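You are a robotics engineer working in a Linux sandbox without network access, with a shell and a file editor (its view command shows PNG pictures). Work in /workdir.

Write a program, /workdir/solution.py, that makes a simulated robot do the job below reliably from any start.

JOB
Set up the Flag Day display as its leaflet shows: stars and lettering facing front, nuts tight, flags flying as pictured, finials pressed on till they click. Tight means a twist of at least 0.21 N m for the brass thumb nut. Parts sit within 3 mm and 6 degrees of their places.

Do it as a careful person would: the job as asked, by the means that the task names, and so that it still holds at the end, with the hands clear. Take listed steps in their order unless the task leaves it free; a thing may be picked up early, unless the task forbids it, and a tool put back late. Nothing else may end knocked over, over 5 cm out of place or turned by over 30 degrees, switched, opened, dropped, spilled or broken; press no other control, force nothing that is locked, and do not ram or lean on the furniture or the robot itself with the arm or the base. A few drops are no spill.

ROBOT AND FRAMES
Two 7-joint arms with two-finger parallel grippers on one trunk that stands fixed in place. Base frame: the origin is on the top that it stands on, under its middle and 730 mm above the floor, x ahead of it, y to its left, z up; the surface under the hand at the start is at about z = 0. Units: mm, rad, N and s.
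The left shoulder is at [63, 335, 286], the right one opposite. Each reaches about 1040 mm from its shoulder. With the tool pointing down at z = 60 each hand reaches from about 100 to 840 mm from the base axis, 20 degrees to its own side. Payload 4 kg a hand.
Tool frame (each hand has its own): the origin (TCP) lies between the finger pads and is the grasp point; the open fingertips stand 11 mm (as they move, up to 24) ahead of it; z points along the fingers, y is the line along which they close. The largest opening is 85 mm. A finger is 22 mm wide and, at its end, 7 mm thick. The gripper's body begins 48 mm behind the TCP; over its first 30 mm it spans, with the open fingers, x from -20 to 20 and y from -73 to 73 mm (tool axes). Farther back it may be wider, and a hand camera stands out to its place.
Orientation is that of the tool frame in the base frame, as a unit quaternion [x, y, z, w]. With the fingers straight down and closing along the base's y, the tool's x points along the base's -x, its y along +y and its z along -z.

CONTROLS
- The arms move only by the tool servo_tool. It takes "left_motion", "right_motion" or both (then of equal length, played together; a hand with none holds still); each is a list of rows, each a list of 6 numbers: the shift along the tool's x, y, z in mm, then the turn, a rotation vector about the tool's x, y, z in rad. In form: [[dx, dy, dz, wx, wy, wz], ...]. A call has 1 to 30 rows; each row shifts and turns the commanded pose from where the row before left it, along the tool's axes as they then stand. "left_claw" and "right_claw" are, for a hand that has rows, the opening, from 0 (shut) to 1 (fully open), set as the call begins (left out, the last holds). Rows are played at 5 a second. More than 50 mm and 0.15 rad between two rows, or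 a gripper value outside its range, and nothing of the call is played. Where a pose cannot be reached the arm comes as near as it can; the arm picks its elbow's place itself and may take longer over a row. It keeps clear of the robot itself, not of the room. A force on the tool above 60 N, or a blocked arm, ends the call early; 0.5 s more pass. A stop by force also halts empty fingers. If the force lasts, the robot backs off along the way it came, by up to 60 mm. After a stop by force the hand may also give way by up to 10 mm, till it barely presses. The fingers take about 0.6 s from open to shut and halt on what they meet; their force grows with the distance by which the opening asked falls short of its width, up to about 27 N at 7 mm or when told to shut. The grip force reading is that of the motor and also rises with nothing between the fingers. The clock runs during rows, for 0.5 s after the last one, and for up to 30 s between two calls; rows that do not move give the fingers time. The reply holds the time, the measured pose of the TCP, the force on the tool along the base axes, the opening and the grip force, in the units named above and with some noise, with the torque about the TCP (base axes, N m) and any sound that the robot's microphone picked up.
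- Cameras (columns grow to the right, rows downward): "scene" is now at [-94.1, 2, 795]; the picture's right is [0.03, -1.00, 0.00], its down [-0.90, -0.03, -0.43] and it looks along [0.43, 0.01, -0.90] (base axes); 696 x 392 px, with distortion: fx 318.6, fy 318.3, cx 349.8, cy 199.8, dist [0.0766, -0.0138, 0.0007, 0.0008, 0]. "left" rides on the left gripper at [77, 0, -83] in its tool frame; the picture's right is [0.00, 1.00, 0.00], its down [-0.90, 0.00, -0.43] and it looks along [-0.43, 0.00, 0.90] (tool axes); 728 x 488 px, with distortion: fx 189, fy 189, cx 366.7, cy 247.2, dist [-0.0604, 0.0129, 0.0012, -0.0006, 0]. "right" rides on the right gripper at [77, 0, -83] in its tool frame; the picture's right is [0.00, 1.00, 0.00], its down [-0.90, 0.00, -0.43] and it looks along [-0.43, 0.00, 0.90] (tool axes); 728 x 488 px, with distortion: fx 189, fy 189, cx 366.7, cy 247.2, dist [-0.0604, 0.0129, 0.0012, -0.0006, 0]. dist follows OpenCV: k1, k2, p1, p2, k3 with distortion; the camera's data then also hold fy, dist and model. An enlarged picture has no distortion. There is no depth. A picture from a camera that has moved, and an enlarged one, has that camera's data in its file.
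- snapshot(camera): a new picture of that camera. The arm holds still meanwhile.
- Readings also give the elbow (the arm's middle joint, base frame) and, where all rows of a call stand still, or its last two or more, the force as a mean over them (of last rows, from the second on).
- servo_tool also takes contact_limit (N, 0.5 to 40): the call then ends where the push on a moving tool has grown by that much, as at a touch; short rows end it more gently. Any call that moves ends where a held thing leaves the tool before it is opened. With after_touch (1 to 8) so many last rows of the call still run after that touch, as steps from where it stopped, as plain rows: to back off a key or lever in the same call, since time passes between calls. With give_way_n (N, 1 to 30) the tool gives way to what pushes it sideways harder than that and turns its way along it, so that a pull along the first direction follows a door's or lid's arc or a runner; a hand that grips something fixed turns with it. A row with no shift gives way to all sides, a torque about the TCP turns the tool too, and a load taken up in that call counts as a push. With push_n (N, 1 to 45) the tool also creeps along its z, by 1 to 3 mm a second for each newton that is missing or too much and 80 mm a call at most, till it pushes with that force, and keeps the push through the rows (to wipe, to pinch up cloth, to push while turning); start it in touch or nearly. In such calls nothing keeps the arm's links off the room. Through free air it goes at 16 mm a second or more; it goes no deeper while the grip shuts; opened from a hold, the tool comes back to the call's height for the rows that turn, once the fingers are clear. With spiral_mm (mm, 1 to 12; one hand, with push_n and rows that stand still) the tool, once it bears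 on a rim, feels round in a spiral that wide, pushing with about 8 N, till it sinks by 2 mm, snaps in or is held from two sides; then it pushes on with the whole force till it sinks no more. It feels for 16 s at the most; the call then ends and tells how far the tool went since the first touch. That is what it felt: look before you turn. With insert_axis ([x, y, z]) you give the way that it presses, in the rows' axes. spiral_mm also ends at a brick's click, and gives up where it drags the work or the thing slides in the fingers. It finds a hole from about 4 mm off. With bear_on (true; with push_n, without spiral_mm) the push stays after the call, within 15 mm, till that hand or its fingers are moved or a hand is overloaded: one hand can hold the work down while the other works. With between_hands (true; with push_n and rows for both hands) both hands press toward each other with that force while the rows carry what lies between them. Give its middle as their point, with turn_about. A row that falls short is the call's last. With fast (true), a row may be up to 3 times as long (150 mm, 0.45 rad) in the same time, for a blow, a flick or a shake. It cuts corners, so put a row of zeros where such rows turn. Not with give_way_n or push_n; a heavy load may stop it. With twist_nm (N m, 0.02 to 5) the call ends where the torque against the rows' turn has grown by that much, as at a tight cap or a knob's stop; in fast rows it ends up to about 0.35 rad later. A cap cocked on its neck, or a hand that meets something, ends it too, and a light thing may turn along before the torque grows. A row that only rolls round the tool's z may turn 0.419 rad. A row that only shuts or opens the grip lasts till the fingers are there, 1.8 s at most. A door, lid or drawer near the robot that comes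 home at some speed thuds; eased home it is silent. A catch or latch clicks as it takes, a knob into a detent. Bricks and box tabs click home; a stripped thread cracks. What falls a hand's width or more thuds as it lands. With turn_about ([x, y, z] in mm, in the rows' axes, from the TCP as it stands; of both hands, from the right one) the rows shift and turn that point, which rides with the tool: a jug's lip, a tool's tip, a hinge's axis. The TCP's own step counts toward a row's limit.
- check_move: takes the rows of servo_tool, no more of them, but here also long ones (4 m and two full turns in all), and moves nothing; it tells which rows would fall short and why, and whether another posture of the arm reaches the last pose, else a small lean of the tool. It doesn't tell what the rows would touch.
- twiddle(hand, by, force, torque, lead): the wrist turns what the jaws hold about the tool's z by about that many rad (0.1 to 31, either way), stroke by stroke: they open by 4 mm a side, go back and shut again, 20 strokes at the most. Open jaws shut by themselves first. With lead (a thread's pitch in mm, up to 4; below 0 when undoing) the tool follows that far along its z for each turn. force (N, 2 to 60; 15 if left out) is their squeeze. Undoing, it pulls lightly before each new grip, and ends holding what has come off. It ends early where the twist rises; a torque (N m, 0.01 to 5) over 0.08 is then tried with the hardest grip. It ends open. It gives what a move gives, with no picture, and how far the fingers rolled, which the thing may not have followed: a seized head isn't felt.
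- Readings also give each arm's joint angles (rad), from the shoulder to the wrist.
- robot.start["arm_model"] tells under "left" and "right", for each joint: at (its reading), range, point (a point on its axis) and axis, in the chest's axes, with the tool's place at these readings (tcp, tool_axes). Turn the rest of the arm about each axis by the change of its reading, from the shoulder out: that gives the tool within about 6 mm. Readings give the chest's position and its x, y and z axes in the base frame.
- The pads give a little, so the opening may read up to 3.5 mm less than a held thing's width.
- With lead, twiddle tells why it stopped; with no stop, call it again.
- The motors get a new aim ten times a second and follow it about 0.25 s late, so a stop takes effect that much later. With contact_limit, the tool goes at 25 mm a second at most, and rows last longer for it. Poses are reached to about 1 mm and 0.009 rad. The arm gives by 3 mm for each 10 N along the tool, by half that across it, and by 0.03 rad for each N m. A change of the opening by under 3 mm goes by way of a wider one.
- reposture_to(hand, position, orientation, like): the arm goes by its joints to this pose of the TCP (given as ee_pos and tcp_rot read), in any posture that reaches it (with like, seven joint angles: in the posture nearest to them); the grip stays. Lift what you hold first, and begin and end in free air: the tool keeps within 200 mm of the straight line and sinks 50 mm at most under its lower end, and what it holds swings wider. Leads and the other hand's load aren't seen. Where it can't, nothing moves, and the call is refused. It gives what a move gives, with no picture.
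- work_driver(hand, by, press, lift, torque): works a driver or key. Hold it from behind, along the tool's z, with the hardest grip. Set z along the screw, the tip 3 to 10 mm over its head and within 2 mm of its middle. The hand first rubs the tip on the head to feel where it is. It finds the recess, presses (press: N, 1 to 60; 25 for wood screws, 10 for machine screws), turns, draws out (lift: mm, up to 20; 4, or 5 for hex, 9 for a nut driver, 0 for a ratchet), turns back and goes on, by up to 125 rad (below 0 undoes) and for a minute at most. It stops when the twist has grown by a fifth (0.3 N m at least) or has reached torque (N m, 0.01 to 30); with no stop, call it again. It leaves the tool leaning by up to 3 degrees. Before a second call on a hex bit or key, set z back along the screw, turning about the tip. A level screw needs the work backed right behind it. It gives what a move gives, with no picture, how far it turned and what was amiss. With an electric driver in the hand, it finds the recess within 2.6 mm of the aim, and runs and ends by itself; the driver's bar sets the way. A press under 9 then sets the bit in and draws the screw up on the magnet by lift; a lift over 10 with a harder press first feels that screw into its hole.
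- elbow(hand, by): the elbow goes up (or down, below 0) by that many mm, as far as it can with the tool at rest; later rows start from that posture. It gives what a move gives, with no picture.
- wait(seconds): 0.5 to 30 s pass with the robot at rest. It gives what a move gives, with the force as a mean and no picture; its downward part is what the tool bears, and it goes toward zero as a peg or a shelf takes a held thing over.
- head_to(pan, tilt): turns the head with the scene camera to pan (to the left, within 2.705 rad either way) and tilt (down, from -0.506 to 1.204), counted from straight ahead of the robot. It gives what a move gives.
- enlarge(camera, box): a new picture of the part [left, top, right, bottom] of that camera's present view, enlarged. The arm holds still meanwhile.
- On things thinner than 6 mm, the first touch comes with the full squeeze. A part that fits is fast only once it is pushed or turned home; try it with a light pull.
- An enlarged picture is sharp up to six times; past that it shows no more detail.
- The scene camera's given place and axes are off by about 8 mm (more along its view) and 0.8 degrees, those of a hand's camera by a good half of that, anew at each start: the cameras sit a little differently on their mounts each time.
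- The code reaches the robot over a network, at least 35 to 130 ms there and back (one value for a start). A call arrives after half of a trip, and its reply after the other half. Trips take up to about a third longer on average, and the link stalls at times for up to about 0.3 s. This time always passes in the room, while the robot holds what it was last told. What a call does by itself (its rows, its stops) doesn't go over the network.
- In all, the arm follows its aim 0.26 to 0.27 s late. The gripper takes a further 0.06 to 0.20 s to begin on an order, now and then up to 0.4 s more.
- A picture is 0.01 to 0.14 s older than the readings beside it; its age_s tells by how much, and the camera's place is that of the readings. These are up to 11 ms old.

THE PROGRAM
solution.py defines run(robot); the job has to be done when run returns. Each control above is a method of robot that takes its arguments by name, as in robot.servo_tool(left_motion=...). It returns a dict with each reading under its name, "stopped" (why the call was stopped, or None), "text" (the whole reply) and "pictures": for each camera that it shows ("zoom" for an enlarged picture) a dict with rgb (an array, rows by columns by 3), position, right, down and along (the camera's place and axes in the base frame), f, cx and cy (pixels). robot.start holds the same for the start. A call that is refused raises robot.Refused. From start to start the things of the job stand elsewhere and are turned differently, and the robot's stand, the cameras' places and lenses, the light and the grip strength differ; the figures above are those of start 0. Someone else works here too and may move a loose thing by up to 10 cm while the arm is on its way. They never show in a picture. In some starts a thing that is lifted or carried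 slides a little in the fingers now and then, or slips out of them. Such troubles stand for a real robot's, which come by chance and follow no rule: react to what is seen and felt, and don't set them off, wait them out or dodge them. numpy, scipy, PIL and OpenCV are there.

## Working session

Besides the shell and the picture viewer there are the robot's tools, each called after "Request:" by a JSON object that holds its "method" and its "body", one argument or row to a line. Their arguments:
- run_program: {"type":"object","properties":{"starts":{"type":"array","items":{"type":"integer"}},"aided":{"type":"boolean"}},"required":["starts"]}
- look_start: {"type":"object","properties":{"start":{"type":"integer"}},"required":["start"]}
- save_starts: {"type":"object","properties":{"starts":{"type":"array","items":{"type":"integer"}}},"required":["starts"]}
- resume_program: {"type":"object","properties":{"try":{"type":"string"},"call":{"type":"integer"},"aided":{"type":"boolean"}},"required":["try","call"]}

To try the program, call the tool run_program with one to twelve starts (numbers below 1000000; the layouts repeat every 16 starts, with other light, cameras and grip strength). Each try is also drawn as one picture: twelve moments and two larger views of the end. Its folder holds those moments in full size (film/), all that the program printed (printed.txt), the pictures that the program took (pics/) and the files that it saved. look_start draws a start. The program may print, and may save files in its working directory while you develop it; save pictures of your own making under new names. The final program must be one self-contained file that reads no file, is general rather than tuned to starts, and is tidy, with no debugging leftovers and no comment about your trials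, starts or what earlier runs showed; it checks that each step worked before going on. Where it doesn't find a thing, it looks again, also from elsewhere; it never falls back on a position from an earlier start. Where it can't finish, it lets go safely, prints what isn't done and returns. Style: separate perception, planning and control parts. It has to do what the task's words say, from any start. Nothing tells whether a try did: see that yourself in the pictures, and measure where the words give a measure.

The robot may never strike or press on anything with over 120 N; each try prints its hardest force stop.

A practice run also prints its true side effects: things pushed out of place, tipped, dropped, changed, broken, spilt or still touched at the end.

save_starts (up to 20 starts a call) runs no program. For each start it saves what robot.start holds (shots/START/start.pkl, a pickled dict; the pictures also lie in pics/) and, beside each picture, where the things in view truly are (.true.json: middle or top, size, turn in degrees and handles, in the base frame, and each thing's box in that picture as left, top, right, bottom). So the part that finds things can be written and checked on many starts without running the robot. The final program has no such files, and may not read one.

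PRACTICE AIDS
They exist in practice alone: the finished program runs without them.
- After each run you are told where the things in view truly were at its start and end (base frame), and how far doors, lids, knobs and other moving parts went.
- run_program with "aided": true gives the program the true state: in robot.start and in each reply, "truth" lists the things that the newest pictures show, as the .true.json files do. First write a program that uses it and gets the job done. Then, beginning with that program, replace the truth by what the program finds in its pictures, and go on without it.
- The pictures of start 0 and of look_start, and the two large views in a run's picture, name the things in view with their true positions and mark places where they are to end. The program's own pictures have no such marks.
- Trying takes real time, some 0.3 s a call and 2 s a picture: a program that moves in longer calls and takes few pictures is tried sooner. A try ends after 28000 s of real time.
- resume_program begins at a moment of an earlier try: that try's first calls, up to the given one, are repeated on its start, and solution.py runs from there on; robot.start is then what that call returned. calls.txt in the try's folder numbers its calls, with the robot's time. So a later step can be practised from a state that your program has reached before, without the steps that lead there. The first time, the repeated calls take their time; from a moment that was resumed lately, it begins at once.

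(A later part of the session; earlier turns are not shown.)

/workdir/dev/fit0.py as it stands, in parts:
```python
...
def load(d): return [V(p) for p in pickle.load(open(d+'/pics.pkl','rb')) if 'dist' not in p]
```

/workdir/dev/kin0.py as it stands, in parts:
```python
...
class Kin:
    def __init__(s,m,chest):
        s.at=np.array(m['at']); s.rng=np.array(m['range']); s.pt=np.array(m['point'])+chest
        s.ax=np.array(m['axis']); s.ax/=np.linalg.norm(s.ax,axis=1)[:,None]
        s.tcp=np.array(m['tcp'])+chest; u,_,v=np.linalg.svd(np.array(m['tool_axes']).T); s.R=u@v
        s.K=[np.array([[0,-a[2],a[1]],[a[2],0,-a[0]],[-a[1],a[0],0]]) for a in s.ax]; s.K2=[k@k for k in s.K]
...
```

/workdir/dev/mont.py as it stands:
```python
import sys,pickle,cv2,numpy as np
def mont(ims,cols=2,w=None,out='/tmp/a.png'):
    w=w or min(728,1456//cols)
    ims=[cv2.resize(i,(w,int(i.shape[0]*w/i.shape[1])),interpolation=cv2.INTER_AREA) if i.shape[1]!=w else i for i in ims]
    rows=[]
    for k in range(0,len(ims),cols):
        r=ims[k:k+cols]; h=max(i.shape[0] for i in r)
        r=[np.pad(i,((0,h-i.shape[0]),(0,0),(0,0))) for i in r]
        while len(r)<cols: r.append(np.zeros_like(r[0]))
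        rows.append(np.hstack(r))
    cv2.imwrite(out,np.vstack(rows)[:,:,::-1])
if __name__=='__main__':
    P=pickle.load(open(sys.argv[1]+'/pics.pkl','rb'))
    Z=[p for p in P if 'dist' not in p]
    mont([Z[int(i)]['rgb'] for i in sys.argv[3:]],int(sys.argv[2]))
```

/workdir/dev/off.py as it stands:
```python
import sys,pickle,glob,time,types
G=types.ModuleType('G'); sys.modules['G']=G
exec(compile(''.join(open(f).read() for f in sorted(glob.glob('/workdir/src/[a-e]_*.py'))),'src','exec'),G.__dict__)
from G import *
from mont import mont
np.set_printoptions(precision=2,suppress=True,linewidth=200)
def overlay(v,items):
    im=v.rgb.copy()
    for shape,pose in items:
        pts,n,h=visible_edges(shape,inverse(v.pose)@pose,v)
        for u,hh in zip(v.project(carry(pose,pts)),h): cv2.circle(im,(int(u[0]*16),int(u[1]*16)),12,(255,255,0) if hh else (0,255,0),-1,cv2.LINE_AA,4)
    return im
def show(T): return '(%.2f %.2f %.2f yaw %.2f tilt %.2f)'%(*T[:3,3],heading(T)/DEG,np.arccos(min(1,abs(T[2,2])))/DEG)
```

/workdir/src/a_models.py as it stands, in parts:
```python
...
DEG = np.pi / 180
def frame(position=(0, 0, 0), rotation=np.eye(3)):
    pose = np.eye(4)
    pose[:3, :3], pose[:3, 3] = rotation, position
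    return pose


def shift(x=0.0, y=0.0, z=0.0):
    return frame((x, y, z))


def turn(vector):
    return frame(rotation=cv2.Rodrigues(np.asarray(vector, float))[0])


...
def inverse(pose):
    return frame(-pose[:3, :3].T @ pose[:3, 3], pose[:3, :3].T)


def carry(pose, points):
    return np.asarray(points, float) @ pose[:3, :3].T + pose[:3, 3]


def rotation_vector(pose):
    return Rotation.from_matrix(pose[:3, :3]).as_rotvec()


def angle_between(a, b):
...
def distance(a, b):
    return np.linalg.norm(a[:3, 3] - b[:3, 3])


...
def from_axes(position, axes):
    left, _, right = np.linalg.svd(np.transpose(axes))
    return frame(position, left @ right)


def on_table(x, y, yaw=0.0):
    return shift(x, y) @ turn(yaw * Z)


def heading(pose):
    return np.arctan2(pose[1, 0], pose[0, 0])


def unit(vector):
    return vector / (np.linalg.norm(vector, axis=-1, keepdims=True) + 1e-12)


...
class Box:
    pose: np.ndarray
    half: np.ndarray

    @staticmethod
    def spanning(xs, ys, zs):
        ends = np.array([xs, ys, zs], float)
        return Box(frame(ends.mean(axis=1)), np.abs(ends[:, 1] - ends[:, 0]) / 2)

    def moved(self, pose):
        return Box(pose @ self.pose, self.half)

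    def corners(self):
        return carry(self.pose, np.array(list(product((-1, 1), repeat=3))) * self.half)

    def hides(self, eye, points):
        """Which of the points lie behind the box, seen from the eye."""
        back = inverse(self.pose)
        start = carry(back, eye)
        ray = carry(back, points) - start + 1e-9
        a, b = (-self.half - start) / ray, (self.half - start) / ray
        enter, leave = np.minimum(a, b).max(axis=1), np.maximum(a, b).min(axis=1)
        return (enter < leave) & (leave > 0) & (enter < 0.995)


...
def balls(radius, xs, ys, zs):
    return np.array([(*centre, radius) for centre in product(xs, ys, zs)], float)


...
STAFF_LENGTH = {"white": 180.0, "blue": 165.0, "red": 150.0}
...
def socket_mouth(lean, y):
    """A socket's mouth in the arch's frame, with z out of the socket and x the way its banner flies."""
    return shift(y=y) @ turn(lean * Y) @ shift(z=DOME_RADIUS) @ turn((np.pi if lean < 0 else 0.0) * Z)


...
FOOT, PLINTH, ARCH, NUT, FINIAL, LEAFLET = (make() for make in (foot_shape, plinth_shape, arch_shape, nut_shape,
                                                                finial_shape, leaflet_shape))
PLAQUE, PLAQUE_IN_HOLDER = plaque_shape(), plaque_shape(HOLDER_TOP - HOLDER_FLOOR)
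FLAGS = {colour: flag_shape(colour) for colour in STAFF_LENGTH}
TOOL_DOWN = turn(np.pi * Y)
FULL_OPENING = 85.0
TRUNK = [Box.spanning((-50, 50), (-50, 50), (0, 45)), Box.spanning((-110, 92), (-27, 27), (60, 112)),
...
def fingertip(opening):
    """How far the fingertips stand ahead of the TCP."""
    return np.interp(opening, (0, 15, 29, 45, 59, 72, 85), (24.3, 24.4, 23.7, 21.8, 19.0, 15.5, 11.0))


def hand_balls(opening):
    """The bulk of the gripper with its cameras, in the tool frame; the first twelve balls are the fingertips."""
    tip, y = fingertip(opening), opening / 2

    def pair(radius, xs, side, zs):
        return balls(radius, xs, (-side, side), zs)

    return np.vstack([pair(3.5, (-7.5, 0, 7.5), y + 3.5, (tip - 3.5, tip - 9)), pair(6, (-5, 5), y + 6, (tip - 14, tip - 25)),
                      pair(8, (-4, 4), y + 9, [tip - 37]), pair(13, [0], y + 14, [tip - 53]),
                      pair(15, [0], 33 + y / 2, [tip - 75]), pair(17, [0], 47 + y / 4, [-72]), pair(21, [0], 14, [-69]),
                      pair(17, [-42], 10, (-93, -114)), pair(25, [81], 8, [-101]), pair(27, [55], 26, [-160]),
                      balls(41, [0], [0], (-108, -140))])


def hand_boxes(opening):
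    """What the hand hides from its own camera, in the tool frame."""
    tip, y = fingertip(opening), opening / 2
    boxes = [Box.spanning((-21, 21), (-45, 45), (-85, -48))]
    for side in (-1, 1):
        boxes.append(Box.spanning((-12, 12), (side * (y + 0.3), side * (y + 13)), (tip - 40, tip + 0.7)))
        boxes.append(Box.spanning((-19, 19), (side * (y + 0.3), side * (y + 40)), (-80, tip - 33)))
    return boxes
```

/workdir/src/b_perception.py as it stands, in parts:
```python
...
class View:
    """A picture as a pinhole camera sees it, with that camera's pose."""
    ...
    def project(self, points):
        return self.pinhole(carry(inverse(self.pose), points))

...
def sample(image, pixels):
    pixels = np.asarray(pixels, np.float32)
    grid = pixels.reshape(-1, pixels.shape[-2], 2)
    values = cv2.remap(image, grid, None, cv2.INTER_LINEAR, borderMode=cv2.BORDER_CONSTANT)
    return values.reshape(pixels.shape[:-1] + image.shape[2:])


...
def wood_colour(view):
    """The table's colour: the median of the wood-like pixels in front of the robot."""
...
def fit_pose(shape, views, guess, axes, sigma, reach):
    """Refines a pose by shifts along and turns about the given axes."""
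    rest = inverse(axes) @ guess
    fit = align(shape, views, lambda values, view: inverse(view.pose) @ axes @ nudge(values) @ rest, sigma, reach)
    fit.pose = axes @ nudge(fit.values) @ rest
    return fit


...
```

View /tmp/a.png

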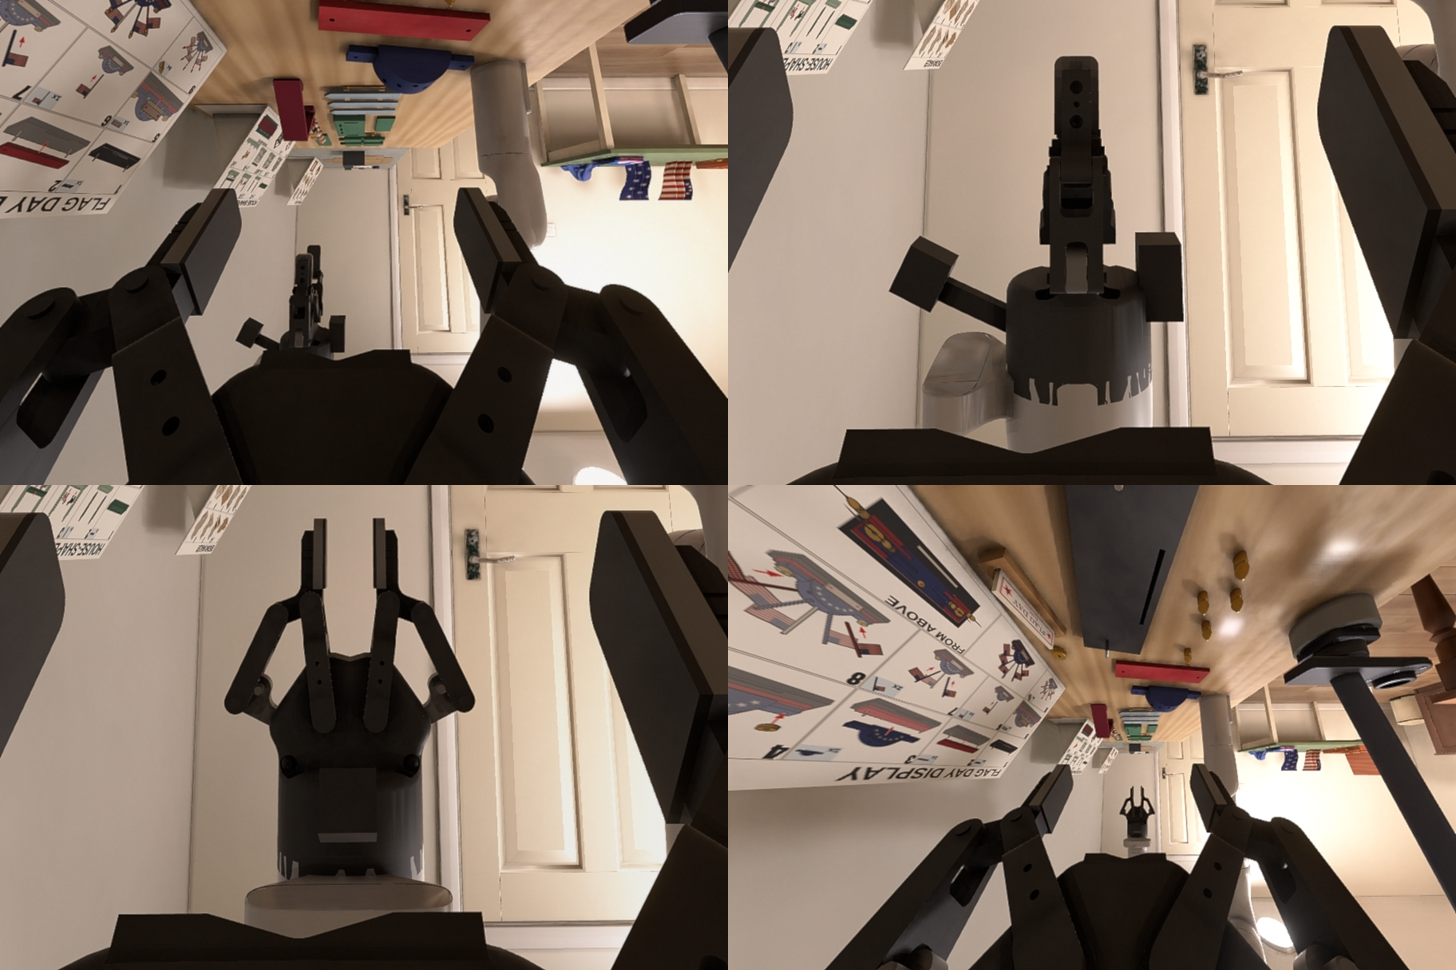

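```bash
cd /workdir; python3 - <<'E'
import re
p='src/a_models.py'; s=open(p).read()
a=s.index('def hand_balls'); b=s.index('def hand_boxes')
s=s[:a]+'''def hand_balls(opening):
    """The bulk of the gripper with its cameras, in the tool frame."""
    tip, y = fingertip(opening), opening / 2

    def pair(radius, xs, side, zs):
        return balls(radius, xs, (-side, side), zs)

    return np.vstack([pair(3.5, (-7.5, 0, 7.5), y + 3.5, [tip - 3.5]), pair(6, (-5, 5), y + 6, (tip - 11, tip - 21, tip - 31)),
                      pair(9, (-4, 4), y + 19, [tip - 48]), pair(9, (-9, 9), y + 4, [tip - 50]),
                      pair(13, [0], 31 + 0.65 * y, [tip - 65]), pair(14, [0], 45 + y / 3, [-68]), pair(21, [0], 14, [-69]),
                      pair(17, [-42], 10, (-93, -114)), pair(25, [81], 8, [-101]), pair(27, [55], 26, [-160]),
                      balls(41, [0], [0], (-108, -140))])


'''+s[b:]
s=s.replace('''def carry(pose, points):
    return np.asarray(points, float) @ pose[:3, :3].T + pose[:3, 3]
''','''def carry(pose, points):
    return np.asarray(points, float) @ pose[:3, :3].T + pose[:3, 3]


def carry_each(poses, points):
    """The points as each of the poses carries them: an array of poses by points by 3."""
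    return points @ poses[:, :3, :3].transpose(0, 2, 1) + poses[:, None, :3, 3]
''')
s=s.replace('''    def moved(self, pose):''','''    @staticmethod
    def along(start, end, radius):
        """The box around a link."""
        axis = unit(end - start)
        side = unit(np.cross(axis, (0.01, 1.0, 0.0)))
        pose = from_axes((start + end) / 2, (side, np.cross(axis, side), axis))
        return Box(pose, radius + Z * np.linalg.norm(end - start) / 2)

    def moved(self, pose):''')
s=s.replace('''    def hides(self, eye, points):''','''    def gaps(self, points):
        """How far the points lie outside the box; below zero inside it."""
        beyond = np.abs(carry(inverse(self.pose), points)) - self.half
        return np.linalg.norm(np.maximum(beyond, 0), axis=-1) + np.minimum(beyond.max(axis=-1), 0)

    def hides(self, eye, points):''')
open(p,'w').write(s)
E
cat > src/c_planning.py <<'E'


# ======================================================================================
# Planning
# ======================================================================================

class Setback(Exception):
    """An attempt went wrong in a way that another attempt may mend."""


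@dataclass(eq=False)
class Thing:
    shape: Shape
    pose: np.ndarray
    certainty: float = 0.0      # how much of its outline the best picture confirmed

    def boxes(self):
        return [box.moved(self.pose) for box in self.shape.boxes]


class Arm:
    """One arm's kinematics. Postures come in arrays, one row of seven joint angles each."""
    LOWEST = np.array([-2.8, -1.2, -2.8, 0.3, -2.6, 0.2, -2.9])
    HIGHEST = np.array([2.8, 2.0, 2.8, 2.47, 2.6, 1.98, 2.9])
    SWIVELS = (0.0, -0.6, 0.6, -1.2, 1.2)

    def __init__(self, side, model, chest):
        self.side, self.zero = side, np.array(model["at"])
        self.points = carry(chest, model["point"])
        self.axes = unit(np.array(model["axis"]) @ chest[:3, :3].T)
        self.tool = chest @ from_axes(model["tcp"], model["tool_axes"])
        self.spin = np.sign(self.axes[0, 2])
        self.parked = np.array([self.spin * (0.7 if side == "left" else 0.0), -0.25, 0.0, 1.5, 0.0, 1.89, 0.0])

    def forward(self, postures):
        """The tool's poses, and the points and directions of the joints' axes."""
        motion = np.tile(np.eye(4), (len(postures), 1, 1))
        points, axes = [], []
        for point, axis, angle in zip(self.points, self.axes, (postures - self.zero).T):
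            points.append(motion[:, :3, :3] @ point + motion[:, :3, 3])
            axes.append(motion[:, :3, :3] @ axis)
            step = np.tile(np.eye(4), (len(postures), 1, 1))
            step[:, :3, :3] = Rotation.from_rotvec(angle[:, None] * axis).as_matrix()
            step[:, :3, 3] = point - step[:, :3, :3] @ point
            motion = motion @ step
        return motion @ self.tool, np.stack(points, axis=1), np.stack(axes, axis=1)

    def solve(self, tools, swivel):
        """Postures that reach the poses with the third joint at swivel, and their strain (infinite if out of reach)."""
        wrists = tools[:, :3, 3] - WRIST_BACK * tools[:, :3, 2] - self.points[1]
        postures = np.tile([0.0, 0.4, 0.0, 1.6, 0.0, 1.1, 0.0], (len(tools), 1))
        postures[:, 0], postures[:, 2] = self.spin * np.arctan2(wrists[:, 1], wrists[:, 0]), swivel
        free, open_ = [0, 1, 3, 4, 5], np.arange(len(tools))
        for _ in range(18):
            now, points, axes = self.forward(postures[open_])
            goal, pointing = tools[open_], now[:, None, :3, 2]
            miss = np.c_[(goal[:, :3, 3] - now[:, :3, 3]) / 300, goal[:, :3, 2] - now[:, :3, 2]]
            slopes = np.concatenate([np.cross(axes, now[:, None, :3, 3] - points) / 300, np.cross(axes, pointing)], axis=2)[:, free]
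            step = np.linalg.solve(slopes @ slopes.transpose(0, 2, 1) + 2e-3 * np.eye(5), slopes @ miss[:, :, None])[:, :, 0]
            postures[np.ix_(open_, free)] += step / np.maximum(1, np.abs(step).max(axis=1, keepdims=True) / 0.5)
            open_ = open_[np.abs(miss).max(axis=1) > 3e-3]
            if not len(open_):
                break
        now, _, axes = self.forward(postures)
        x_now, x_goal = now[:, :3, 0], tools[:, :3, 0]
        postures[:, 6] = np.arctan2((np.cross(x_now, x_goal) * axes[:, 6]).sum(axis=1), (x_now * x_goal).sum(axis=1))
        slack = np.minimum(postures - self.LOWEST, self.HIGHEST - postures)
        strain = 0.4 * (np.clip(1 - slack / 0.3, 0, 1) ** 2).sum(axis=1) + 0.15 * np.abs(swivel)
        strain[(slack < 0).any(axis=1)] = np.inf
        strain[open_] = np.inf
        return postures, strain

    def joints(self, postures):
        """Shoulder, elbow, wrist and flange."""
        tools, points, _ = self.forward(postures)
        return points[:, 1], points[:, 3], points[:, 5], tools[:, :3, 3] - 175 * tools[:, :3, 2]

    def link_balls(self, postures):
        shoulder, elbow, wrist, flange = self.joints(postures)
        links = ((shoulder, elbow, 7), (elbow, wrist, 6), (wrist, flange, 3))
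        centres = [start + share * (end - start) for start, end, count in links for share in np.arange(1, count + 1) / count]
        return np.stack(centres[2:], axis=1), np.array([50] * 4 + [62] + [46] * 5 + [54] + [42] * 3, float)

    def boxes(self, posture):
        shoulder, elbow, wrist, flange = (point[0] for point in self.joints(posture[None]))
        tool = self.forward(posture[None])[0][0]
        return [Box.along(shoulder * (1, 1, 0), shoulder, 55), Box.along(shoulder, elbow, 58), Box.along(elbow, wrist, 52),
                Box.along(wrist, flange, 48), Box.spanning((-58, 104), (-73, 73), (-190, 24)).moved(tool)]


def crowding(centres, radii, margins, boxes):
    """For each row of balls, how far they intrude on their margins around the boxes; infinite where they would touch."""
    cost = np.zeros(len(centres))
    if len(centres):
        low, high = centres.min(axis=(0, 1)), centres.max(axis=(0, 1))
        nearby = np.linalg.norm(high - low) / 2 + (radii + margins).max()
        for box in boxes:
            if box.gaps((low + high) / 2) < nearby:
                gaps = box.gaps(centres) - radii
                cost += np.where(gaps.min(axis=1) < 0.5, np.inf, np.maximum(1 - (gaps / margins).min(axis=1), 0) ** 2)
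    return cost


def hand_crowding(tools, bulk, boxes, extra=0.0):
    """The crowding of balls that ride with the tool: those near the fingertips need the least margin."""
    margins = np.clip(4 + 0.1 * (20 - bulk[:, 2]), 4, 30) + extra
    return crowding(carry_each(tools, bulk[:, :3]), bulk[:, 3], margins, boxes)


def arm_crowding(arm, postures, boxes):
    centres, radii = arm.link_balls(postures)
    return crowding(centres, radii, np.full(len(radii), 45.0), boxes)


def rate(arm, strokes, bulk, boxes):
    """The cost of each stroke (a few tool poses that are passed in one posture), and the posture for its last pose."""
    count, length = strokes.shape[:2]
    cost = hand_crowding(strokes.reshape(-1, 4, 4), bulk, boxes).reshape(count, length).max(axis=1)
    best, chosen = np.full(count, np.inf), np.zeros((count, 7))
    for swivel in Arm.SWIVELS:
        rows = np.flatnonzero(np.isfinite(cost) & (best > 0.15 * abs(swivel) + 0.05))
        if len(rows):
            postures, strain = arm.solve(strokes[rows].reshape(-1, 4, 4), swivel)
            valid = np.isfinite(strain)
            strain[valid] += arm_crowding(arm, postures[valid], boxes)
            strain, postures = strain.reshape(-1, length).max(axis=1), postures.reshape(-1, length, 7)
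            strain[np.ptp(postures, axis=1).max(axis=1) > 1.5] = np.inf
            better = strain < best[rows]
            best[rows[better]], chosen[rows[better]] = strain[better], postures[better, -1]
    return cost + best, chosen


# ---- Grips ----

@dataclass(eq=False)
class Grip:
    tool: np.ndarray        # the tool's pose in the part's frame
    cost: float


def grip_at(tips, azimuth, tilt, width, cost=0.0):
    """A grip with the fingertips at that point of the part, turned about its z and tilted about the closing line."""
    tool = shift(*tips) @ turn(azimuth * Z) @ TOOL_DOWN @ turn(tilt * DEG * Y) @ shift(z=-fingertip(width))
    return Grip(tool, cost + 0.25 * (tilt / 30) ** 2)


def corner_drop(tilt):
    """How far below the middle of a tilted fingertip its corner lies."""
    return 9.0 * abs(np.sin(tilt * DEG))


def plinth_grips():
    return [grip_at((x, 0, 2 + corner_drop(tilt)), azimuth, tilt, 58, (x / 80) ** 2)
            for x, azimuth, tilt in product((-75, -60, -40, -20, 0, 20, 40, 60, 75), (0, np.pi), (-30, -15, 0, 15, 30))]


def arch_grips():
    return [grip_at((x, 0, z), azimuth, tilt, 54, (x / 50) ** 2 + (z - 22) / 60)
            for x, z, azimuth, tilt in product((-25, 0, 25), (22, 36), (0, np.pi), (-40, -25, -12, 0, 12, 25, 40))]


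def nut_grips():
    return [grip_at((0, 0, 2.5), 0, 0, 28)]


def plaque_grips():
    return [grip_at((x, 0, z), azimuth, tilt, 6, (x / 60) ** 2 + (z - 22) / 40)
            for x, z, azimuth, tilt in product((-36, -28, -18, 0, 18, 28, 36), (25, 30), (0, np.pi),
                                               (-50, -40, -30, -15, 0, 15, 30, 40, 50))]


def flag_grips(shape):
    """At the top of the staff: with the fingers on both sides of the banner, or in its plane and above it."""
    top = STAFF_LENGTH[shape.colour]
    astride = [grip_at((0, 0, top - 26), azimuth, tilt, 8, 0.25) for azimuth, tilt in product((0, np.pi), range(-45, 46, 15))]
    above = [grip_at((0, y, top - 13 + corner_drop(tilt)), azimuth, tilt, 8, 0.02 * abs(y))
             for y, azimuth, tilt in product((-4, 0, 4), (np.pi / 2, -np.pi / 2), range(-45, 46, 15))]
    return astride + above


def finial_grips():
    return [grip_at((x, 0, 3 + corner_drop(tilt)), 0, tilt, 16, 0.03 * abs(x))
            for x, tilt in product((-3, 0, 3), range(-45, 46, 15))]


def likes_of(shape, pose):
    """The poses in which a thing of that shape looks and works the same."""
    if shape.period == 0:
        angles = np.arange(24) * 15 * DEG
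    else:
        angles = (0.0, np.pi) if shape is PLINTH else (0.0,)
    return np.array([pose @ turn(angle * Z) for angle in angles])


@dataclass(eq=False)
class Reach:
    """A way to get at a part: its pose (one of its likes) and the posture in which the hand hovers over it."""
    part: np.ndarray
    hover: np.ndarray
    posture: np.ndarray
    cost: float


def best_reaches(arm, grips, parts, way, bulk, boxes):
    """For each grip the best of the part's poses; way is the shift from the part to where the hand hovers."""
    tools = np.array([[part @ grip for part in parts] for grip in grips]).reshape(-1, 4, 4)
    strokes = np.stack([frame(share * way) @ tools for share in (0.0, 0.3, 1.0)], axis=1)
    cost, postures = rate(arm, strokes, bulk, boxes)
    cost = cost + 0.03 * np.abs(postures[:, 6])
    rows = np.arange(len(grips)) * len(parts) + cost.reshape(len(grips), -1).argmin(axis=1)
    return [Reach(parts[row % len(parts)], strokes[row, -1], postures[row], cost[row]) for row in rows]


def best_viewpoint(arm, target, span, boxes, azimuth=None):
    """A pose, with its posture and cost, from which the hand's camera sees the target from about that far."""
    options = list(product(np.arange(12) * 30 * DEG, (0, -20 * DEG, 20 * DEG, -40 * DEG, 40 * DEG), (1.0, 0.8)))
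    tools = np.array([shift(*target) @ turn(yaw * Z) @ TOOL_DOWN @ turn(tilt * Y) @ shift(-55, 0, 83 - share * span)
                      for yaw, tilt, share in options])
    cost, postures = rate(arm, tools[:, None], hand_balls(FULL_OPENING) + (0, 0, 0, 12), boxes)
    yaw, tilt, share = np.transpose(options)
    cost += tilt ** 2 + (1 - share) + (0.1 * np.abs(postures[:, 6]) if azimuth is None else 1 - np.cos(yaw - azimuth))
    best = cost.argmin()
    return tools[best], postures[best], cost[best]


# ---- Routes ----

LIFTS = np.array([0, 30, 60, 100, 140, 190, 250, 320])


def lifted(arm, tool, posture, bulk, boxes):
    """The poses straight above the tool's that the arm can rise to, each with its posture and the cost of getting there."""
    heights = np.arange(0, LIFTS[-1] + 1, 10.0)
    tools = np.array([shift(z=height) @ tool for height in heights])
    postures, strain = arm.solve(tools, posture[2])
    cost = hand_crowding(tools, bulk, boxes) + arm_crowding(arm, postures, boxes) + np.where(np.isfinite(strain), 0, np.inf)
    cost[np.abs(postures - posture).max(axis=1) > 1.5] = np.inf
    cost[0], postures[0] = 0.0, posture
    cost = np.maximum.accumulate(cost) + heights / 1000
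    return [(tools[k], postures[k], cost[k]) for k in LIFTS // 10 if np.isfinite(cost[k])]


def swing_cost(arm, start, end, bulk, boxes):
    postures = np.linspace(start, end, 4 + int(np.abs(end - start).max() / 0.06))
    tools = arm.forward(postures)[0]
    if tools[:, 2, 3].min() < min(tools[0, 2, 3], tools[-1, 2, 3]) - 45:
        return np.inf
    return (3 * hand_crowding(tools, bulk, boxes, extra=25.0) + arm_crowding(arm, postures, boxes)).max()


def plan_route(arm, start, start_posture, goal, goal_posture, bulk, boxes):
    """Straight up, across by the joints (if need be by way of the parking posture), and straight down.
    Returns the pose to rise to and the postures to swing to, each with its pose."""
    ups, downs = lifted(arm, start, start_posture, bulk, boxes), lifted(arm, goal, goal_posture, bulk, boxes)
    best, route = np.inf, None
    for by_parking, toll in ((False, 0.0), (True, 1.0)):
        for up, down in sorted(product(ups, downs), key=lambda pair: pair[0][2] + pair[1][2]):
            cost = up[2] + down[2] + toll
            if cost >= best:
                break
            stops = [down[:2]]
            if by_parking:
                high = np.append(arm.parked[:6], (up[1][6] + down[1][6]) / 2)
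                stops.insert(0, (arm.forward(high[None])[0][0], high))
            postures = [up[1]] + [posture for _, posture in stops]
            cost += max(swing_cost(arm, a, b, bulk, boxes) for a, b in zip(postures, postures[1:]))
            if cost < best:
                best, route = cost, (up[0], stops)
    if route is None:
        raise Setback(f"no clear route for the {arm.side} arm")
    return route
E
sed -i 's/^FULL_OPENING = 85.0/FULL_OPENING, WRIST_BACK = 85.0, 309.0/' src/a_models.py
cat > dev/t9.py <<'E'
from off import *
import json
NAMES={'cast iron foot':FOOT,'red plinth':PLINTH,'starred arch':ARCH,'brass thumb nut':NUT,'flag day plaque':PLAQUE,'gilt finial':FINIAL,'red-staffed tin flag':FLAGS['red'],'blue-staffed tin flag':FLAGS['blue'],'white-staffed tin flag':FLAGS['white']}
def truth(k):
    out=[]
    for f in glob.glob(f'/workdir/shots/{k}/pics/*.true.json'):
        for t in json.load(open(f))['things']:
            if t['name'] in NAMES:
                sh=NAMES[t['name']]; T=on_table(*t['centre'][:2],t['yaw']*DEG)@sh.rests[0]
                if not any(o.shape is sh and distance(o.pose,T)<3 for o in out): out.append(Thing(sh,T))
    return out
if __name__=='__main__':
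  for k in range(16):
    s=pickle.load(open(f'/workdir/shots/{k}/start.pkl','rb')); th=truth(k)
    foot=[t for t in th if t.shape is FOOT]
    print(k,len(th),[show(t.pose) for t in foot],'L',np.round(s['left_ee_pos']),'R',np.round(s['right_ee_pos']),np.round(s['right_elbow']), s['left_joint angles'][6],s['right_joint angles'][6], s['head pan, tilt'])
    print('    flags',[(round(t.pose[0,3]),round(t.pose[1,3]),round(heading(t.pose)/DEG)) for t in th if 'flag' in t.shape.name])
E
cd dev; python3 t9.py
```

```text
0 16 ['(348.00 -69.00 0.00 yaw -102.00 tilt 0.00)'] L [543. -20. 322.] R [ 417. -469.  283.] [ 175. -288.  688.] 2.47 -2.48 [0.03, 1.124]
    flags [(223, -399, -66), (326, -353, -66), (428, -307, -66), (377, -330, -66), (274, -376, -66)]
1 16 ['(364.00 -44.00 0.00 yaw -87.00 tilt 0.00)'] L [458.  44. 385.] R [ 348. -300.  378.] [  83. -471.  682.] 2.438 2.585 [0.11, 0.99]
    flags [(274, -316, -82), (385, -301, -82), (496, -286, -82), (440, -293, -82), (329, -308, -82)]
2 16 ['(348.00 -67.00 0.00 yaw -87.00 tilt 0.00)'] L [460. -13. 387.] R [ 296. -352.  296.] [  68. -146.  664.] 2.445 -2.382 [-0.082, 1.073]
    flags [(215, -335, -89), (327, -333, -89), (439, -332, -89), (383, -333, -89), (271, -334, -89)]
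3 16 ['(225.00 39.00 0.00 yaw -93.00 tilt 0.00)'] L [414. 201. 340.] R [ 436. -146.  306.] [ 198. -335.  685.] 2.719 2.491 [0.009, 1.136]
    flags [(141, -184, -106), (249, -215, -106), (357, -245, -106), (303, -230, -106), (195, -200, -106)]
4 16 ['(346.00 -57.00 0.00 yaw 81.00 tilt 0.00)'] L [543.  27. 315.] R [ 399. -429.  305.] [ 176. -212.  672.] 2.487 -2.351 [0.031, 1.073]
    flags [(257, -318, -87), (368, -312, -87), (480, -305, -87), (424, -308, -87), (313, -314, -87)]
5 16 ['(354.00 -58.00 0.00 yaw -100.00 tilt 0.00)'] L [543.  24. 318.] R [ 394. -444.  301.] [ 180. -222.  676.] 2.491 -2.327 [-0.054, 1.045]
    flags [(261, -322, -92), (373, -326, -92), (485, -329, -92), (429, -327, -92), (317, -324, -92)]
6 16 ['(244.00 21.00 0.00 yaw -87.00 tilt 0.00)'] L [434. 151. 341.] R [ 383. -255.  326.] [155. -45. 580.] 2.482 -2.379 [0.171, 1.126]
    flags [(146, -273, -77), (255, -247, -77), (365, -222, -77), (310, -234, -77), (201, -260, -77)]
7 16 ['(343.00 -369.00 0.00 yaw -100.00 tilt 0.00)'] L [459. -24. 387.] R [ 168. -663.  315.] [  80. -370.  703.] 2.429 -1.831 [-0.559, 1.058]
    flags [(214, -668, -82), (325, -652, -82), (436, -636, -82), (381, -644, -82), (270, -660, -82)]
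8 16 ['(338.00 -44.00 0.00 yaw -92.00 tilt 0.00)'] L [542.  31. 293.] R [ 375. -448.  368.] [  81. -336.  705.] 2.473 -2.754 [-0.166, 1.073]
    flags [(197, -326, -74), (304, -296, -74), (412, -265, -74), (358, -280, -74), (251, -311, -74)]
9 16 ['(365.00 -32.00 0.00 yaw -91.00 tilt 0.00)'] L [542. -39. 290.] R [ 484. -436.  350.] [ 231. -246.  659.] 2.512 -2.473 [0.026, 1.091]
    flags [(207, -334, -94), (319, -343, -94), (430, -351, -94), (375, -346, -94), (263, -338, -94)]
10 16 ['(357.00 -26.00 0.00 yaw -89.00 tilt 0.00)'] L [542.  37. 320.] R [ 439. -418.  347.] [ 181. -241.  678.] 2.491 -2.52 [0.136, 1.119]
    flags [(223, -342, -88), (335, -337, -88), (447, -333, -88), (391, -335, -88), (279, -340, -88)]
11 16 ['(317.00 -55.00 0.00 yaw 91.00 tilt 0.00)'] L [460. -14. 387.] R [ 262. -378.  286.] [  33. -179.  675.] 2.365 -2.402 [-0.188, 1.019]
    flags [(227, -404, -66), (330, -359, -66), (432, -313, -66), (381, -336, -66), (279, -381, -66)]
12 16 ['(366.00 -32.00 0.00 yaw -86.00 tilt 0.00)'] L [541.  56. 304.] R [ 436. -451.  358.] [ 169. -283.  689.] 2.47 -2.562 [-0.045, 1.082]
    flags [(182, -255, -90), (294, -256, -90), (406, -257, -90), (350, -257, -90), (238, -255, -90)]
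13 16 ['(344.00 -234.00 0.00 yaw -100.00 tilt 0.00)'] L [539. -69. 305.] R [ 425. -589.  277.] [ 202. -390.  678.] 2.47 -2.391 [-0.499, 1.061]
    flags [(200, -496, -120), (297, -553, -120), (393, -610, -120), (345, -581, -120), (248, -524, -120)]
14 16 ['(289.00 -72.00 0.00 yaw -91.00 tilt 0.00)'] L [459. -20. 386.] R [ 423. -449.  377.] [ 179. -247.  681.] 2.447 -2.429 [-0.227, 1.105]
    flags [(204, -345, -110), (309, -384, -110), (414, -423, -110), (361, -403, -110), (256, -365, -110)]
15 16 ['(298.00 -33.00 0.00 yaw -88.00 tilt 0.00)'] L [453.  78. 323.] R [ 431. -332.  280.] [241. -80. 576.] 2.456 -2.21 [0.152, 0.995]
    flags [(235, -332, -69), (340, -293, -69), (445, -253, -69), (392, -273, -69), (288, -312, -69)]
```

```bash
cd /workdir; cat >> src/c_planning.py <<'E'


# ---- The steps of the leaflet ----

HOVER = 55.0        # how high over a loose part the hand stops to look


@dataclass(eq=False)
class Step:
    name: str
    shape: Shape
    seat: np.ndarray        # where the part ends, in the foot's frame
    entry: float            # how far it slides along its z to get there
    grips: list
    width: float            # of the part between the fingers
    play: float             # by how much more the fingers open around it
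    onto: "Step" = None     # the step that a finial's staff came in
    thing: Thing = None     # the part, once it is in place


def leaflet_steps():
    plinth = shift(0, STUD_Y, FOOT_TOP)
    arch = plinth @ shift(z=PLINTH_HEIGHT)
    ears = arch @ shift(z=EAR_HEIGHT)
    steps = [Step("plinth", PLINTH, plinth, STUD_TOP - plinth[2, 3], plinth_grips(), 58, 12),
             Step("arch", ARCH, arch, STUD_TOP - arch[2, 3], arch_grips(), 54, 14)]
    steps += [Step(f"{side} nut", NUT, ears @ shift(x), STUD_TOP - ears[2, 3], nut_grips(), 28, 12)
              for side, x in (("left", -STUD_X), ("right", STUD_X))]
    steps.append(Step("plaque", PLAQUE, shift(0, SLOT_Y, FOOT_TOP - SLOT_DEPTH), SLOT_DEPTH, plaque_grips(), 6, 12))
    flags = [Step(f"{'' if lean == 0 else 'right ' if lean > 0 else 'left '}{colour} flag", FLAGS[colour],
                  arch @ socket_mouth(lean, y) @ shift(z=-SOCKET_DEPTH), SOCKET_DEPTH, flag_grips(FLAGS[colour]), 8, 14)
             for colour, lean, y in SOCKETS]
    finials = [Step(f"finial of the {flag.name}", FINIAL, flag.seat @ shift(z=STAFF_LENGTH[flag.shape.colour] - FINIAL_SOCKET),
                    FINIAL_SOCKET, finial_grips(), 16, 12, onto=flag) for flag in flags]
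    return steps + flags + finials


class Room:
    """What is known of the table: the foot, the loose and the mounted parts, and what else is in the way."""

    def __init__(self, right_limit):
        self.foot, self.leaflets, self.loose, self.mounted, self.stands = None, [], [], [], []
        self.right_limit = right_limit      # the arms keep to the left of this y, for the wall's sake

    def things(self):
        return ([self.foot] if self.foot else []) + self.leaflets + self.loose + self.mounted

    def boxes(self, without=None):
        far = (-2000, 2000)
        boxes = TRUNK + self.stands + [Box.spanning(far, far, (-500, -2)), Box.spanning(far, (-2000, self.right_limit), far)]
        if self.foot is None:
            return boxes + [Box.spanning((120, 900), far, (0, 200)), Box.spanning((610, 900), far, (0, 270))]
        boxes.append(Box.spanning((60, 900), (self.foot.pose[1, 3] + 520, 2000), (0, 80)))
        return boxes + [box for thing in self.things() if thing is not without for box in thing.boxes()]


@dataclass(eq=False)
class Plan:
    arm: Arm
    thing: Thing
    grip: np.ndarray
    pick: Reach
    cost: float


def seat_way(step, seat):
    """The shift from a part's seat to where the hand hovers with it."""
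    return (step.entry + 22) * seat[:3, 2]


def plan_transfer(arm, step, thing, seat, room, others):
    """The best grip of that arm for taking the thing and seating it; others are the boxes of the other arm."""
    grips = [grip.tool for grip in step.grips]
    picks = best_reaches(arm, grips, likes_of(step.shape, thing.pose), HOVER * Z, hand_balls(step.width + step.play),
                         room.boxes(without=thing) + others)
    seats = best_reaches(arm, grips, likes_of(step.shape, seat), seat_way(step, seat), hand_balls(step.width + 5),
                         room.boxes(without=thing) + others)
    costs = [grip.cost + pick.cost + seat.cost for grip, pick, seat in zip(step.grips, picks, seats)]
    best = int(np.argmin(costs))
    return Plan(arm, thing, grips[best], picks[best], costs[best])


def carried_bulk(shape, in_hand, opening):
    held = shape.balls.copy()
    held[:, :3] = carry(in_hand, held[:, :3])
    return np.vstack([hand_balls(opening), held])
E
cat > dev/t10.py <<'E'
from t9 import *
for k in map(int,sys.argv[1:]):
    s=pickle.load(open(f'/workdir/shots/{k}/start.pkl','rb')); th=truth(k)
    chest=from_axes(s['chest position'],s['chest axes'])
    arms={h:Arm(h,s['arm_model'][h],chest) for h in('left','right')}
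    room=Room(min(t.pose[1,3] for t in th if 'flag' in t.shape.name)-100)
    room.right_limit=min(room.right_limit,-420)
    room.foot=[t for t in th if t.shape is FOOT][0]; room.loose=[t for t in th if t.shape is not FOOT]
    sv=View(s['pictures']['scene'],from_axes(s['pictures']['scene']['position'],[s['pictures']['scene'][a] for a in('right','down','along')])); sv.wood=wood_colour(sv)
    x0=max(t.pose[0,3] for t in th if t.shape in(NUT,PLAQUE))
    room.leaflets=[Thing(LEAFLET,on_table(x0+45,room.foot.pose[1,3]+10,-np.pi/2))]
    print('start',k); t0=time.time()
    for st in leaflet_steps():
        seat=room.foot.pose@st.seat; t=time.time()
        c=[x for x in room.loose if x.shape is st.shape]; c=max(c,key=lambda x:x.pose[0,3]) if st.shape is not NUT else min(c,key=lambda x:distance(x.pose,seat))
        P=[plan_transfer(arms[h],st,c,seat,room,arms[o].boxes(arms[o].parked)) for h,o in(('left','right'),('right','left'))]
        p=min(P,key=lambda p:p.cost); tips=carry(p.grip,(0,0,fingertip(st.width)))
        msg=''
        if np.isfinite(p.cost):
            o=arms['left' if p.arm.side=='right' else 'right']; B=room.boxes(c)+o.boxes(o.parked)
            r=best_reaches(p.arm,[p.grip],likes_of(st.shape,seat),seat_way(st,seat),hand_balls(st.width+5),B)[0]
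            try:
                up,stops=plan_route(p.arm,p.pick.hover,p.pick.posture,r.hover,r.posture,carried_bulk(st.shape,inverse(p.grip),st.width),B); msg='up %d down %d n%d'%(up[2,3]-p.pick.hover[2,3],stops[-1][0][2,3]-r.hover[2,3],len(stops))
            except Setback as e: msg=str(e)
            msg+=' q3 %.1f %.1f'%(p.pick.posture[2],r.posture[2])
        if len(sys.argv)<4 or p.cost>1.2 or 'no' in msg: print('  %-30s L %.2f R %.2f tips'%(st.name,P[0].cost,P[1].cost),tips.round(0),'z',p.grip[:3,2].round(2),'y',p.grip[:3,1].round(0),msg,round(time.time()-t,1))
        room.loose.remove(c); c.pose=seat; room.mounted.append(c)
    print('  t',round(time.time()-t0))
E
cd dev; python3 t10.py 0 3
```

```text
start 0
  plinth                         L 0.15 R 0.14 tips [0. 0. 2.] z [ 0.  0. -1.] y [0. 1. 0.] up 0 down 30 n1 q3 0.0 0.0 0.6
  arch                           L 0.26 R 0.06 tips [ 0.  0. 22.] z [ 0.  0. -1.] y [0. 1. 0.] up 0 down 0 n1 q3 0.0 0.0 1.2
  left nut                       L 0.07 R 0.05 tips [0. 0. 2.] z [ 0.  0. -1.] y [0. 1. 0.] up 0 down 30 n1 q3 0.0 0.0 0.1
  right nut                      L 0.05 R 0.10 tips [0. 0. 2.] z [ 0.  0. -1.] y [0. 1. 0.] up 60 down 30 n1 q3 0.0 0.0 0.3
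  plaque                         L 1.76 R 1.88 tips [-36.   0.  30.] z [ 0.77  0.   -0.64] y [0. 1. 0.] up 0 down 140 n1 q3 0.0 0.0 0.8
  white flag                     L 0.70 R 0.04 tips [  0.   0. 167.] z [ 0. -0. -1.] y [1. 0. 0.] up 0 down 30 n1 q3 0.0 0.0 0.3
  right blue flag                L inf R 0.10 tips [  0.  -4. 152.] z [ 0. -0. -1.] y [1. 0. 0.] up 0 down 250 n1 q3 0.0 0.0 0.4
  left blue flag                 L 1.03 R 0.12 tips [  0.   0. 152.] z [ 0. -0. -1.] y [1. 0. 0.] up 0 down 30 n1 q3 0.0 0.0 0.7
  right red flag                 L inf R inf tips [  0.   0. 124.] z [ 0.71  0.   -0.71] y [0. 1. 0.]  0.3
  left red flag                  L inf R 0.68 tips [  0.   0. 142.] z [ 0.   -0.5  -0.87] y [1. 0. 0.] no clear route for the right arm q3 0.0 0.6 0.6
  finial of the white flag       L 0.01 R 0.07 tips [0. 0. 3.] z [ 0.  0. -1.] y [0. 1. 0.] up 60 down 100 n1 q3 0.0 0.0 1.5
  finial of the right blue flag  L 0.71 R 0.10 tips [3. 0. 3.] z [ 0.  0. -1.] y [0. 1. 0.] up 140 down 60 n1 q3 0.0 0.0 1.6
  finial of the left blue flag   L 0.07 R 0.06 tips [0. 0. 3.] z [ 0.  0. -1.] y [0. 1. 0.] up 30 down 60 n1 q3 0.0 0.0 1.9
  finial of the right red flag   L 2.76 R inf tips [-3.  0.  8.] z [ 0.5   0.   -0.87] y [0. 1. 0.] no clear route for the left arm q3 0.0 0.0 1.8
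  finial of the left red flag    L 0.13 R 0.43 tips [3. 0. 3.] z [ 0.  0. -1.] y [0. 1. 0.] up 140 down 60 n1 q3 0.0 0.0 1.8
  t 14
start 3
  plinth                         L 1.40 R 0.59 tips [-40.   0.   2.] z [-0.  0. -1.] y [-0. -1.  0.] up 30 down 30 n1 q3 0.0 0.0 0.8
  arch                           L 0.18 R 0.10 tips [ 0.  0. 22.] z [ 0.  0. -1.] y [0. 1. 0.] up 0 down 30 n1 q3 0.0 0.0 0.5
  left nut                       L 0.48 R 0.04 tips [0. 0. 2.] z [ 0.  0. -1.] y [0. 1. 0.] up 0 down 30 n1 q3 0.0 0.0 0.2
  right nut                      L 0.05 R 0.08 tips [0. 0. 2.] z [ 0.  0. -1.] y [0. 1. 0.] up 0 down 60 n1 q3 0.0 0.0 0.2
  plaque                         L inf R inf tips [-36.   0.  25.] z [ 0.77  0.   -0.64] y [0. 1. 0.]  0.8
  white flag                     L 0.46 R 0.12 tips [  0.   0. 169.] z [ 0.   -0.26 -0.97] y [1. 0. 0.] up 0 down 30 n1 q3 0.0 0.0 0.4
  right blue flag                L 0.56 R 0.95 tips [  0.   0. 156.] z [-0.    0.5  -0.87] y [1. 0. 0.] up 0 down 140 n2 q3 0.0 0.0 0.6
  left blue flag                 L 0.30 R 0.33 tips [  0.   0. 156.] z [ 0.    0.5  -0.87] y [-1.  0.  0.] up 0 down 100 n1 q3 0.0 0.0 0.8
  right red flag                 L inf R inf tips [  0.   0. 124.] z [ 0.71  0.   -0.71] y [0. 1. 0.]  0.3
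  left red flag                  L inf R inf tips [  0.   0. 124.] z [ 0.71  0.   -0.71] y [0. 1. 0.]  0.3
  finial of the white flag       L 1.01 R 0.79 tips [-3.  0.  5.] z [-0.26  0.   -0.97] y [0. 1. 0.] up 140 down 60 n1 q3 -0.6 0.0 1.7
  finial of the right blue flag  L 0.72 R 0.29 tips [3. 0. 5.] z [ 0.26  0.   -0.97] y [0. 1. 0.] up 140 down 30 n1 q3 0.0 0.0 1.4
  finial of the left blue flag   L 0.53 R 0.11 tips [0. 0. 3.] z [ 0.  0. -1.] y [0. 1. 0.] up 320 down 0 n1 q3 0.0 0.0 2.2
  finial of the right red flag   L 1.46 R inf tips [3. 0. 9.] z [-0.71  0.   -0.71] y [0. 1. 0.] no clear route for the left arm q3 0.6 0.0 4.0
  finial of the left red flag    L inf R inf tips [-3.  0.  9.] z [ 0.71  0.   -0.71] y [0. 1. 0.]  1.3
  t 15
```

```bash
cd /workdir/dev; cat > t11.py <<'E'
from t9 import *
k=int(sys.argv[1])
s=pickle.load(open(f'/workdir/shots/{k}/start.pkl','rb')); th=truth(k)
chest=from_axes(s['chest position'],s['chest axes'])
arms={h:Arm(h,s['arm_model'][h],chest) for h in('left','right')}
room=Room(min(-420,min(t.pose[1,3] for t in th if 'flag' in t.shape.name)-100))
room.foot=[t for t in th if t.shape is FOOT][0]
S=leaflet_steps(); n=int(sys.argv[2])
room.mounted=[Thing(st.shape,room.foot.pose@st.seat) for st in S[:n]]
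st=S[n]; seat=room.foot.pose@st.seat; B=room.boxes(); a=arms[sys.argv[3]]
for g in st.grips[14:28]:
    T=seat@g.tool; hb=hand_balls(13); c=carry(T,hb[:,:3])
    gp=np.array([(b.gaps(c)-hb[:,3]) for b in B]); i,j=np.unravel_index(gp.argmin(),gp.shape)
    q,sn=a.solve(np.array([T]),0.)
    print(T[:3,3].round(0),T[:3,2].round(2),'gap %.1f box %d ball %d'%(gp.min(),i,j),q[0],sn,arm_crowding(a,q,B))
E
python3 t11.py 0 8 right
```

```text
[ 296. -196.  170.] [ 0.79  0.33 -0.51] gap 10.1 box 22 ball 1 [ 2.07  0.32  0.    3.06  1.75  0.67 -1.34] [inf] [0.]
[ 301. -199.  171.] [ 0.61  0.48 -0.62] gap 8.2 box 22 ball 1 [-0.34  0.55  0.    3.12 -2.37  1.21 -0.63] [inf] [0.13]
[ 307. -200.  171.] [ 0.39  0.6  -0.69] gap 6.7 box 22 ball 0 [-0.43  0.21  0.    2.78 -1.57  0.79 -1.52] [inf] [0.]
[ 313. -200.  170.] [ 0.14  0.68 -0.72] gap 5.5 box 22 ball 0 [-0.37  0.29  0.    2.52 -1.1   0.87 -2.01] [inf] [0.06]
[ 319. -203.  171.] [-0.11  0.71 -0.69] gap 0.2 box 22 ball 10 [-0.31  0.42  0.    2.27 -0.83  1.06 -2.29] [0.05] [0.25]
[ 325. -204.  171.] [-0.36  0.69 -0.62] gap -4.3 box 22 ball 10 [-0.23  0.58  0.    2.04 -0.66  1.28 -2.45] [0.] [0.16]
[ 330. -203.  170.] [-0.59  0.63 -0.51] gap -7.9 box 22 ball 10 [-0.15  0.76  0.    1.82 -0.56  1.51 -2.54] [0.] [0.]
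[ 330. -203.  170.] [-0.59  0.63 -0.51] gap -7.9 box 22 ball 13 [-0.15  0.76  0.    1.82 -0.56  1.51  0.6 ] [0.] [0.]
[ 325. -204.  171.] [-0.36  0.69 -0.62] gap -4.3 box 22 ball 13 [-0.23  0.58  0.    2.04 -0.66  1.28  0.69] [0.] [0.16]
[ 319. -203.  171.] [-0.11  0.71 -0.69] gap 0.2 box 22 ball 13 [-0.31  0.42  0.    2.27 -0.83  1.06  0.85] [0.05] [0.25]
[ 313. -200.  170.] [ 0.14  0.68 -0.72] gap 5.5 box 22 ball 5 [-0.37  0.29  0.    2.52 -1.1   0.87  1.13] [inf] [0.06]
[ 307. -200.  171.] [ 0.39  0.6  -0.69] gap 6.7 box 22 ball 5 [-0.43  0.21  0.    2.78 -1.57  0.79  1.62] [inf] [0.]
[ 301. -199.  171.] [ 0.61  0.48 -0.62] gap 8.2 box 22 ball 4 [-0.34  0.55  0.    3.12 -2.37  1.21  2.51] [inf] [0.13]
[ 296. -196.  170.] [ 0.79  0.33 -0.51] gap 10.1 box 22 ball 4 [2.07 0.32 0.   3.06 1.75 0.67 1.8 ] [inf] [0.]
```

```bash
cd /workdir/dev; cat > t12.py <<'E'
from off import *
M0,M,wood=pickle.load(open('m8.pkl','rb'))
def given(p): return from_axes(p['position'],[p['right'],p['down'],p['along']])
def mk(p,M=M):
    tool=frame(p['tcp'][0],(given(p)@inverse(M0))[:3,:3]); v=View(p,tool@M); v.tool=tool; v.screens=[b.moved(tool) for b in hand_boxes(85)]; v.wood=wood; return v
Z8=[p for p in pickle.load(open('../runs/008_start0/pics.pkl','rb')) if 'dist' not in p]
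vs=[mk(p) for p in Z8]
if __name__=='__main__':
  ims=[]
  for v in vs[15:19]: print(v.eye)
  for c,xy in (('white',(428,-307)),('blue',(377,-330)),('blue',(326,-353)),('red',(274,-376))):
    f=fit_pose(FLAGS[c],vs[15:19],on_table(*xy,-66*DEG)@shift(z=10),shift(*xy,100),(15,15,3,.03,.03,0),6); print(c,show(f.pose),f.pose[:3,2]/DEG,f.support,f.count,f.spread[:3])
    L=STAFF_LENGTH[c]
    for v in vs[15:19]:
        xs,zs=np.meshgrid(np.arange(-10,90,.28),np.arange(L+5,L-75,-.28))
        ims.append(sample(v.rgb,v.project(carry(f.pose,np.stack([xs,0*xs,zs],-1)))))
  mont(ims[:12],4)
E
python3 t12.py
```

```text
[ 380.46 -305.04  349.54]
[ 304.35 -118.69  349.67]
[ 496.44 -261.71  339.36]
[ 375.16 -302.41  319.85]
white (426.31 -308.70 10.01 yaw -66.00 tilt 1.03) [-0.68  0.78 57.29] 0.06329113924050633 10 [1.59 1.   3.  ]
blue (373.17 -331.87 8.57 yaw -66.00 tilt 0.90) [-0.02  0.9  57.29] 0.40816326530612246 80 [0.14 0.15 2.5 ]
blue (311.42 -360.88 9.08 yaw -66.00 tilt 0.77) [ 0.76 -0.09 57.29] 0.312280701754386 89 [0.16 0.2  2.68]
red (275.09 -373.78 13.74 yaw -65.98 tilt 2.43) [ 0.14 -2.43 57.24] 0.08239700374531835 22 [0.57 0.45 1.  ]
```

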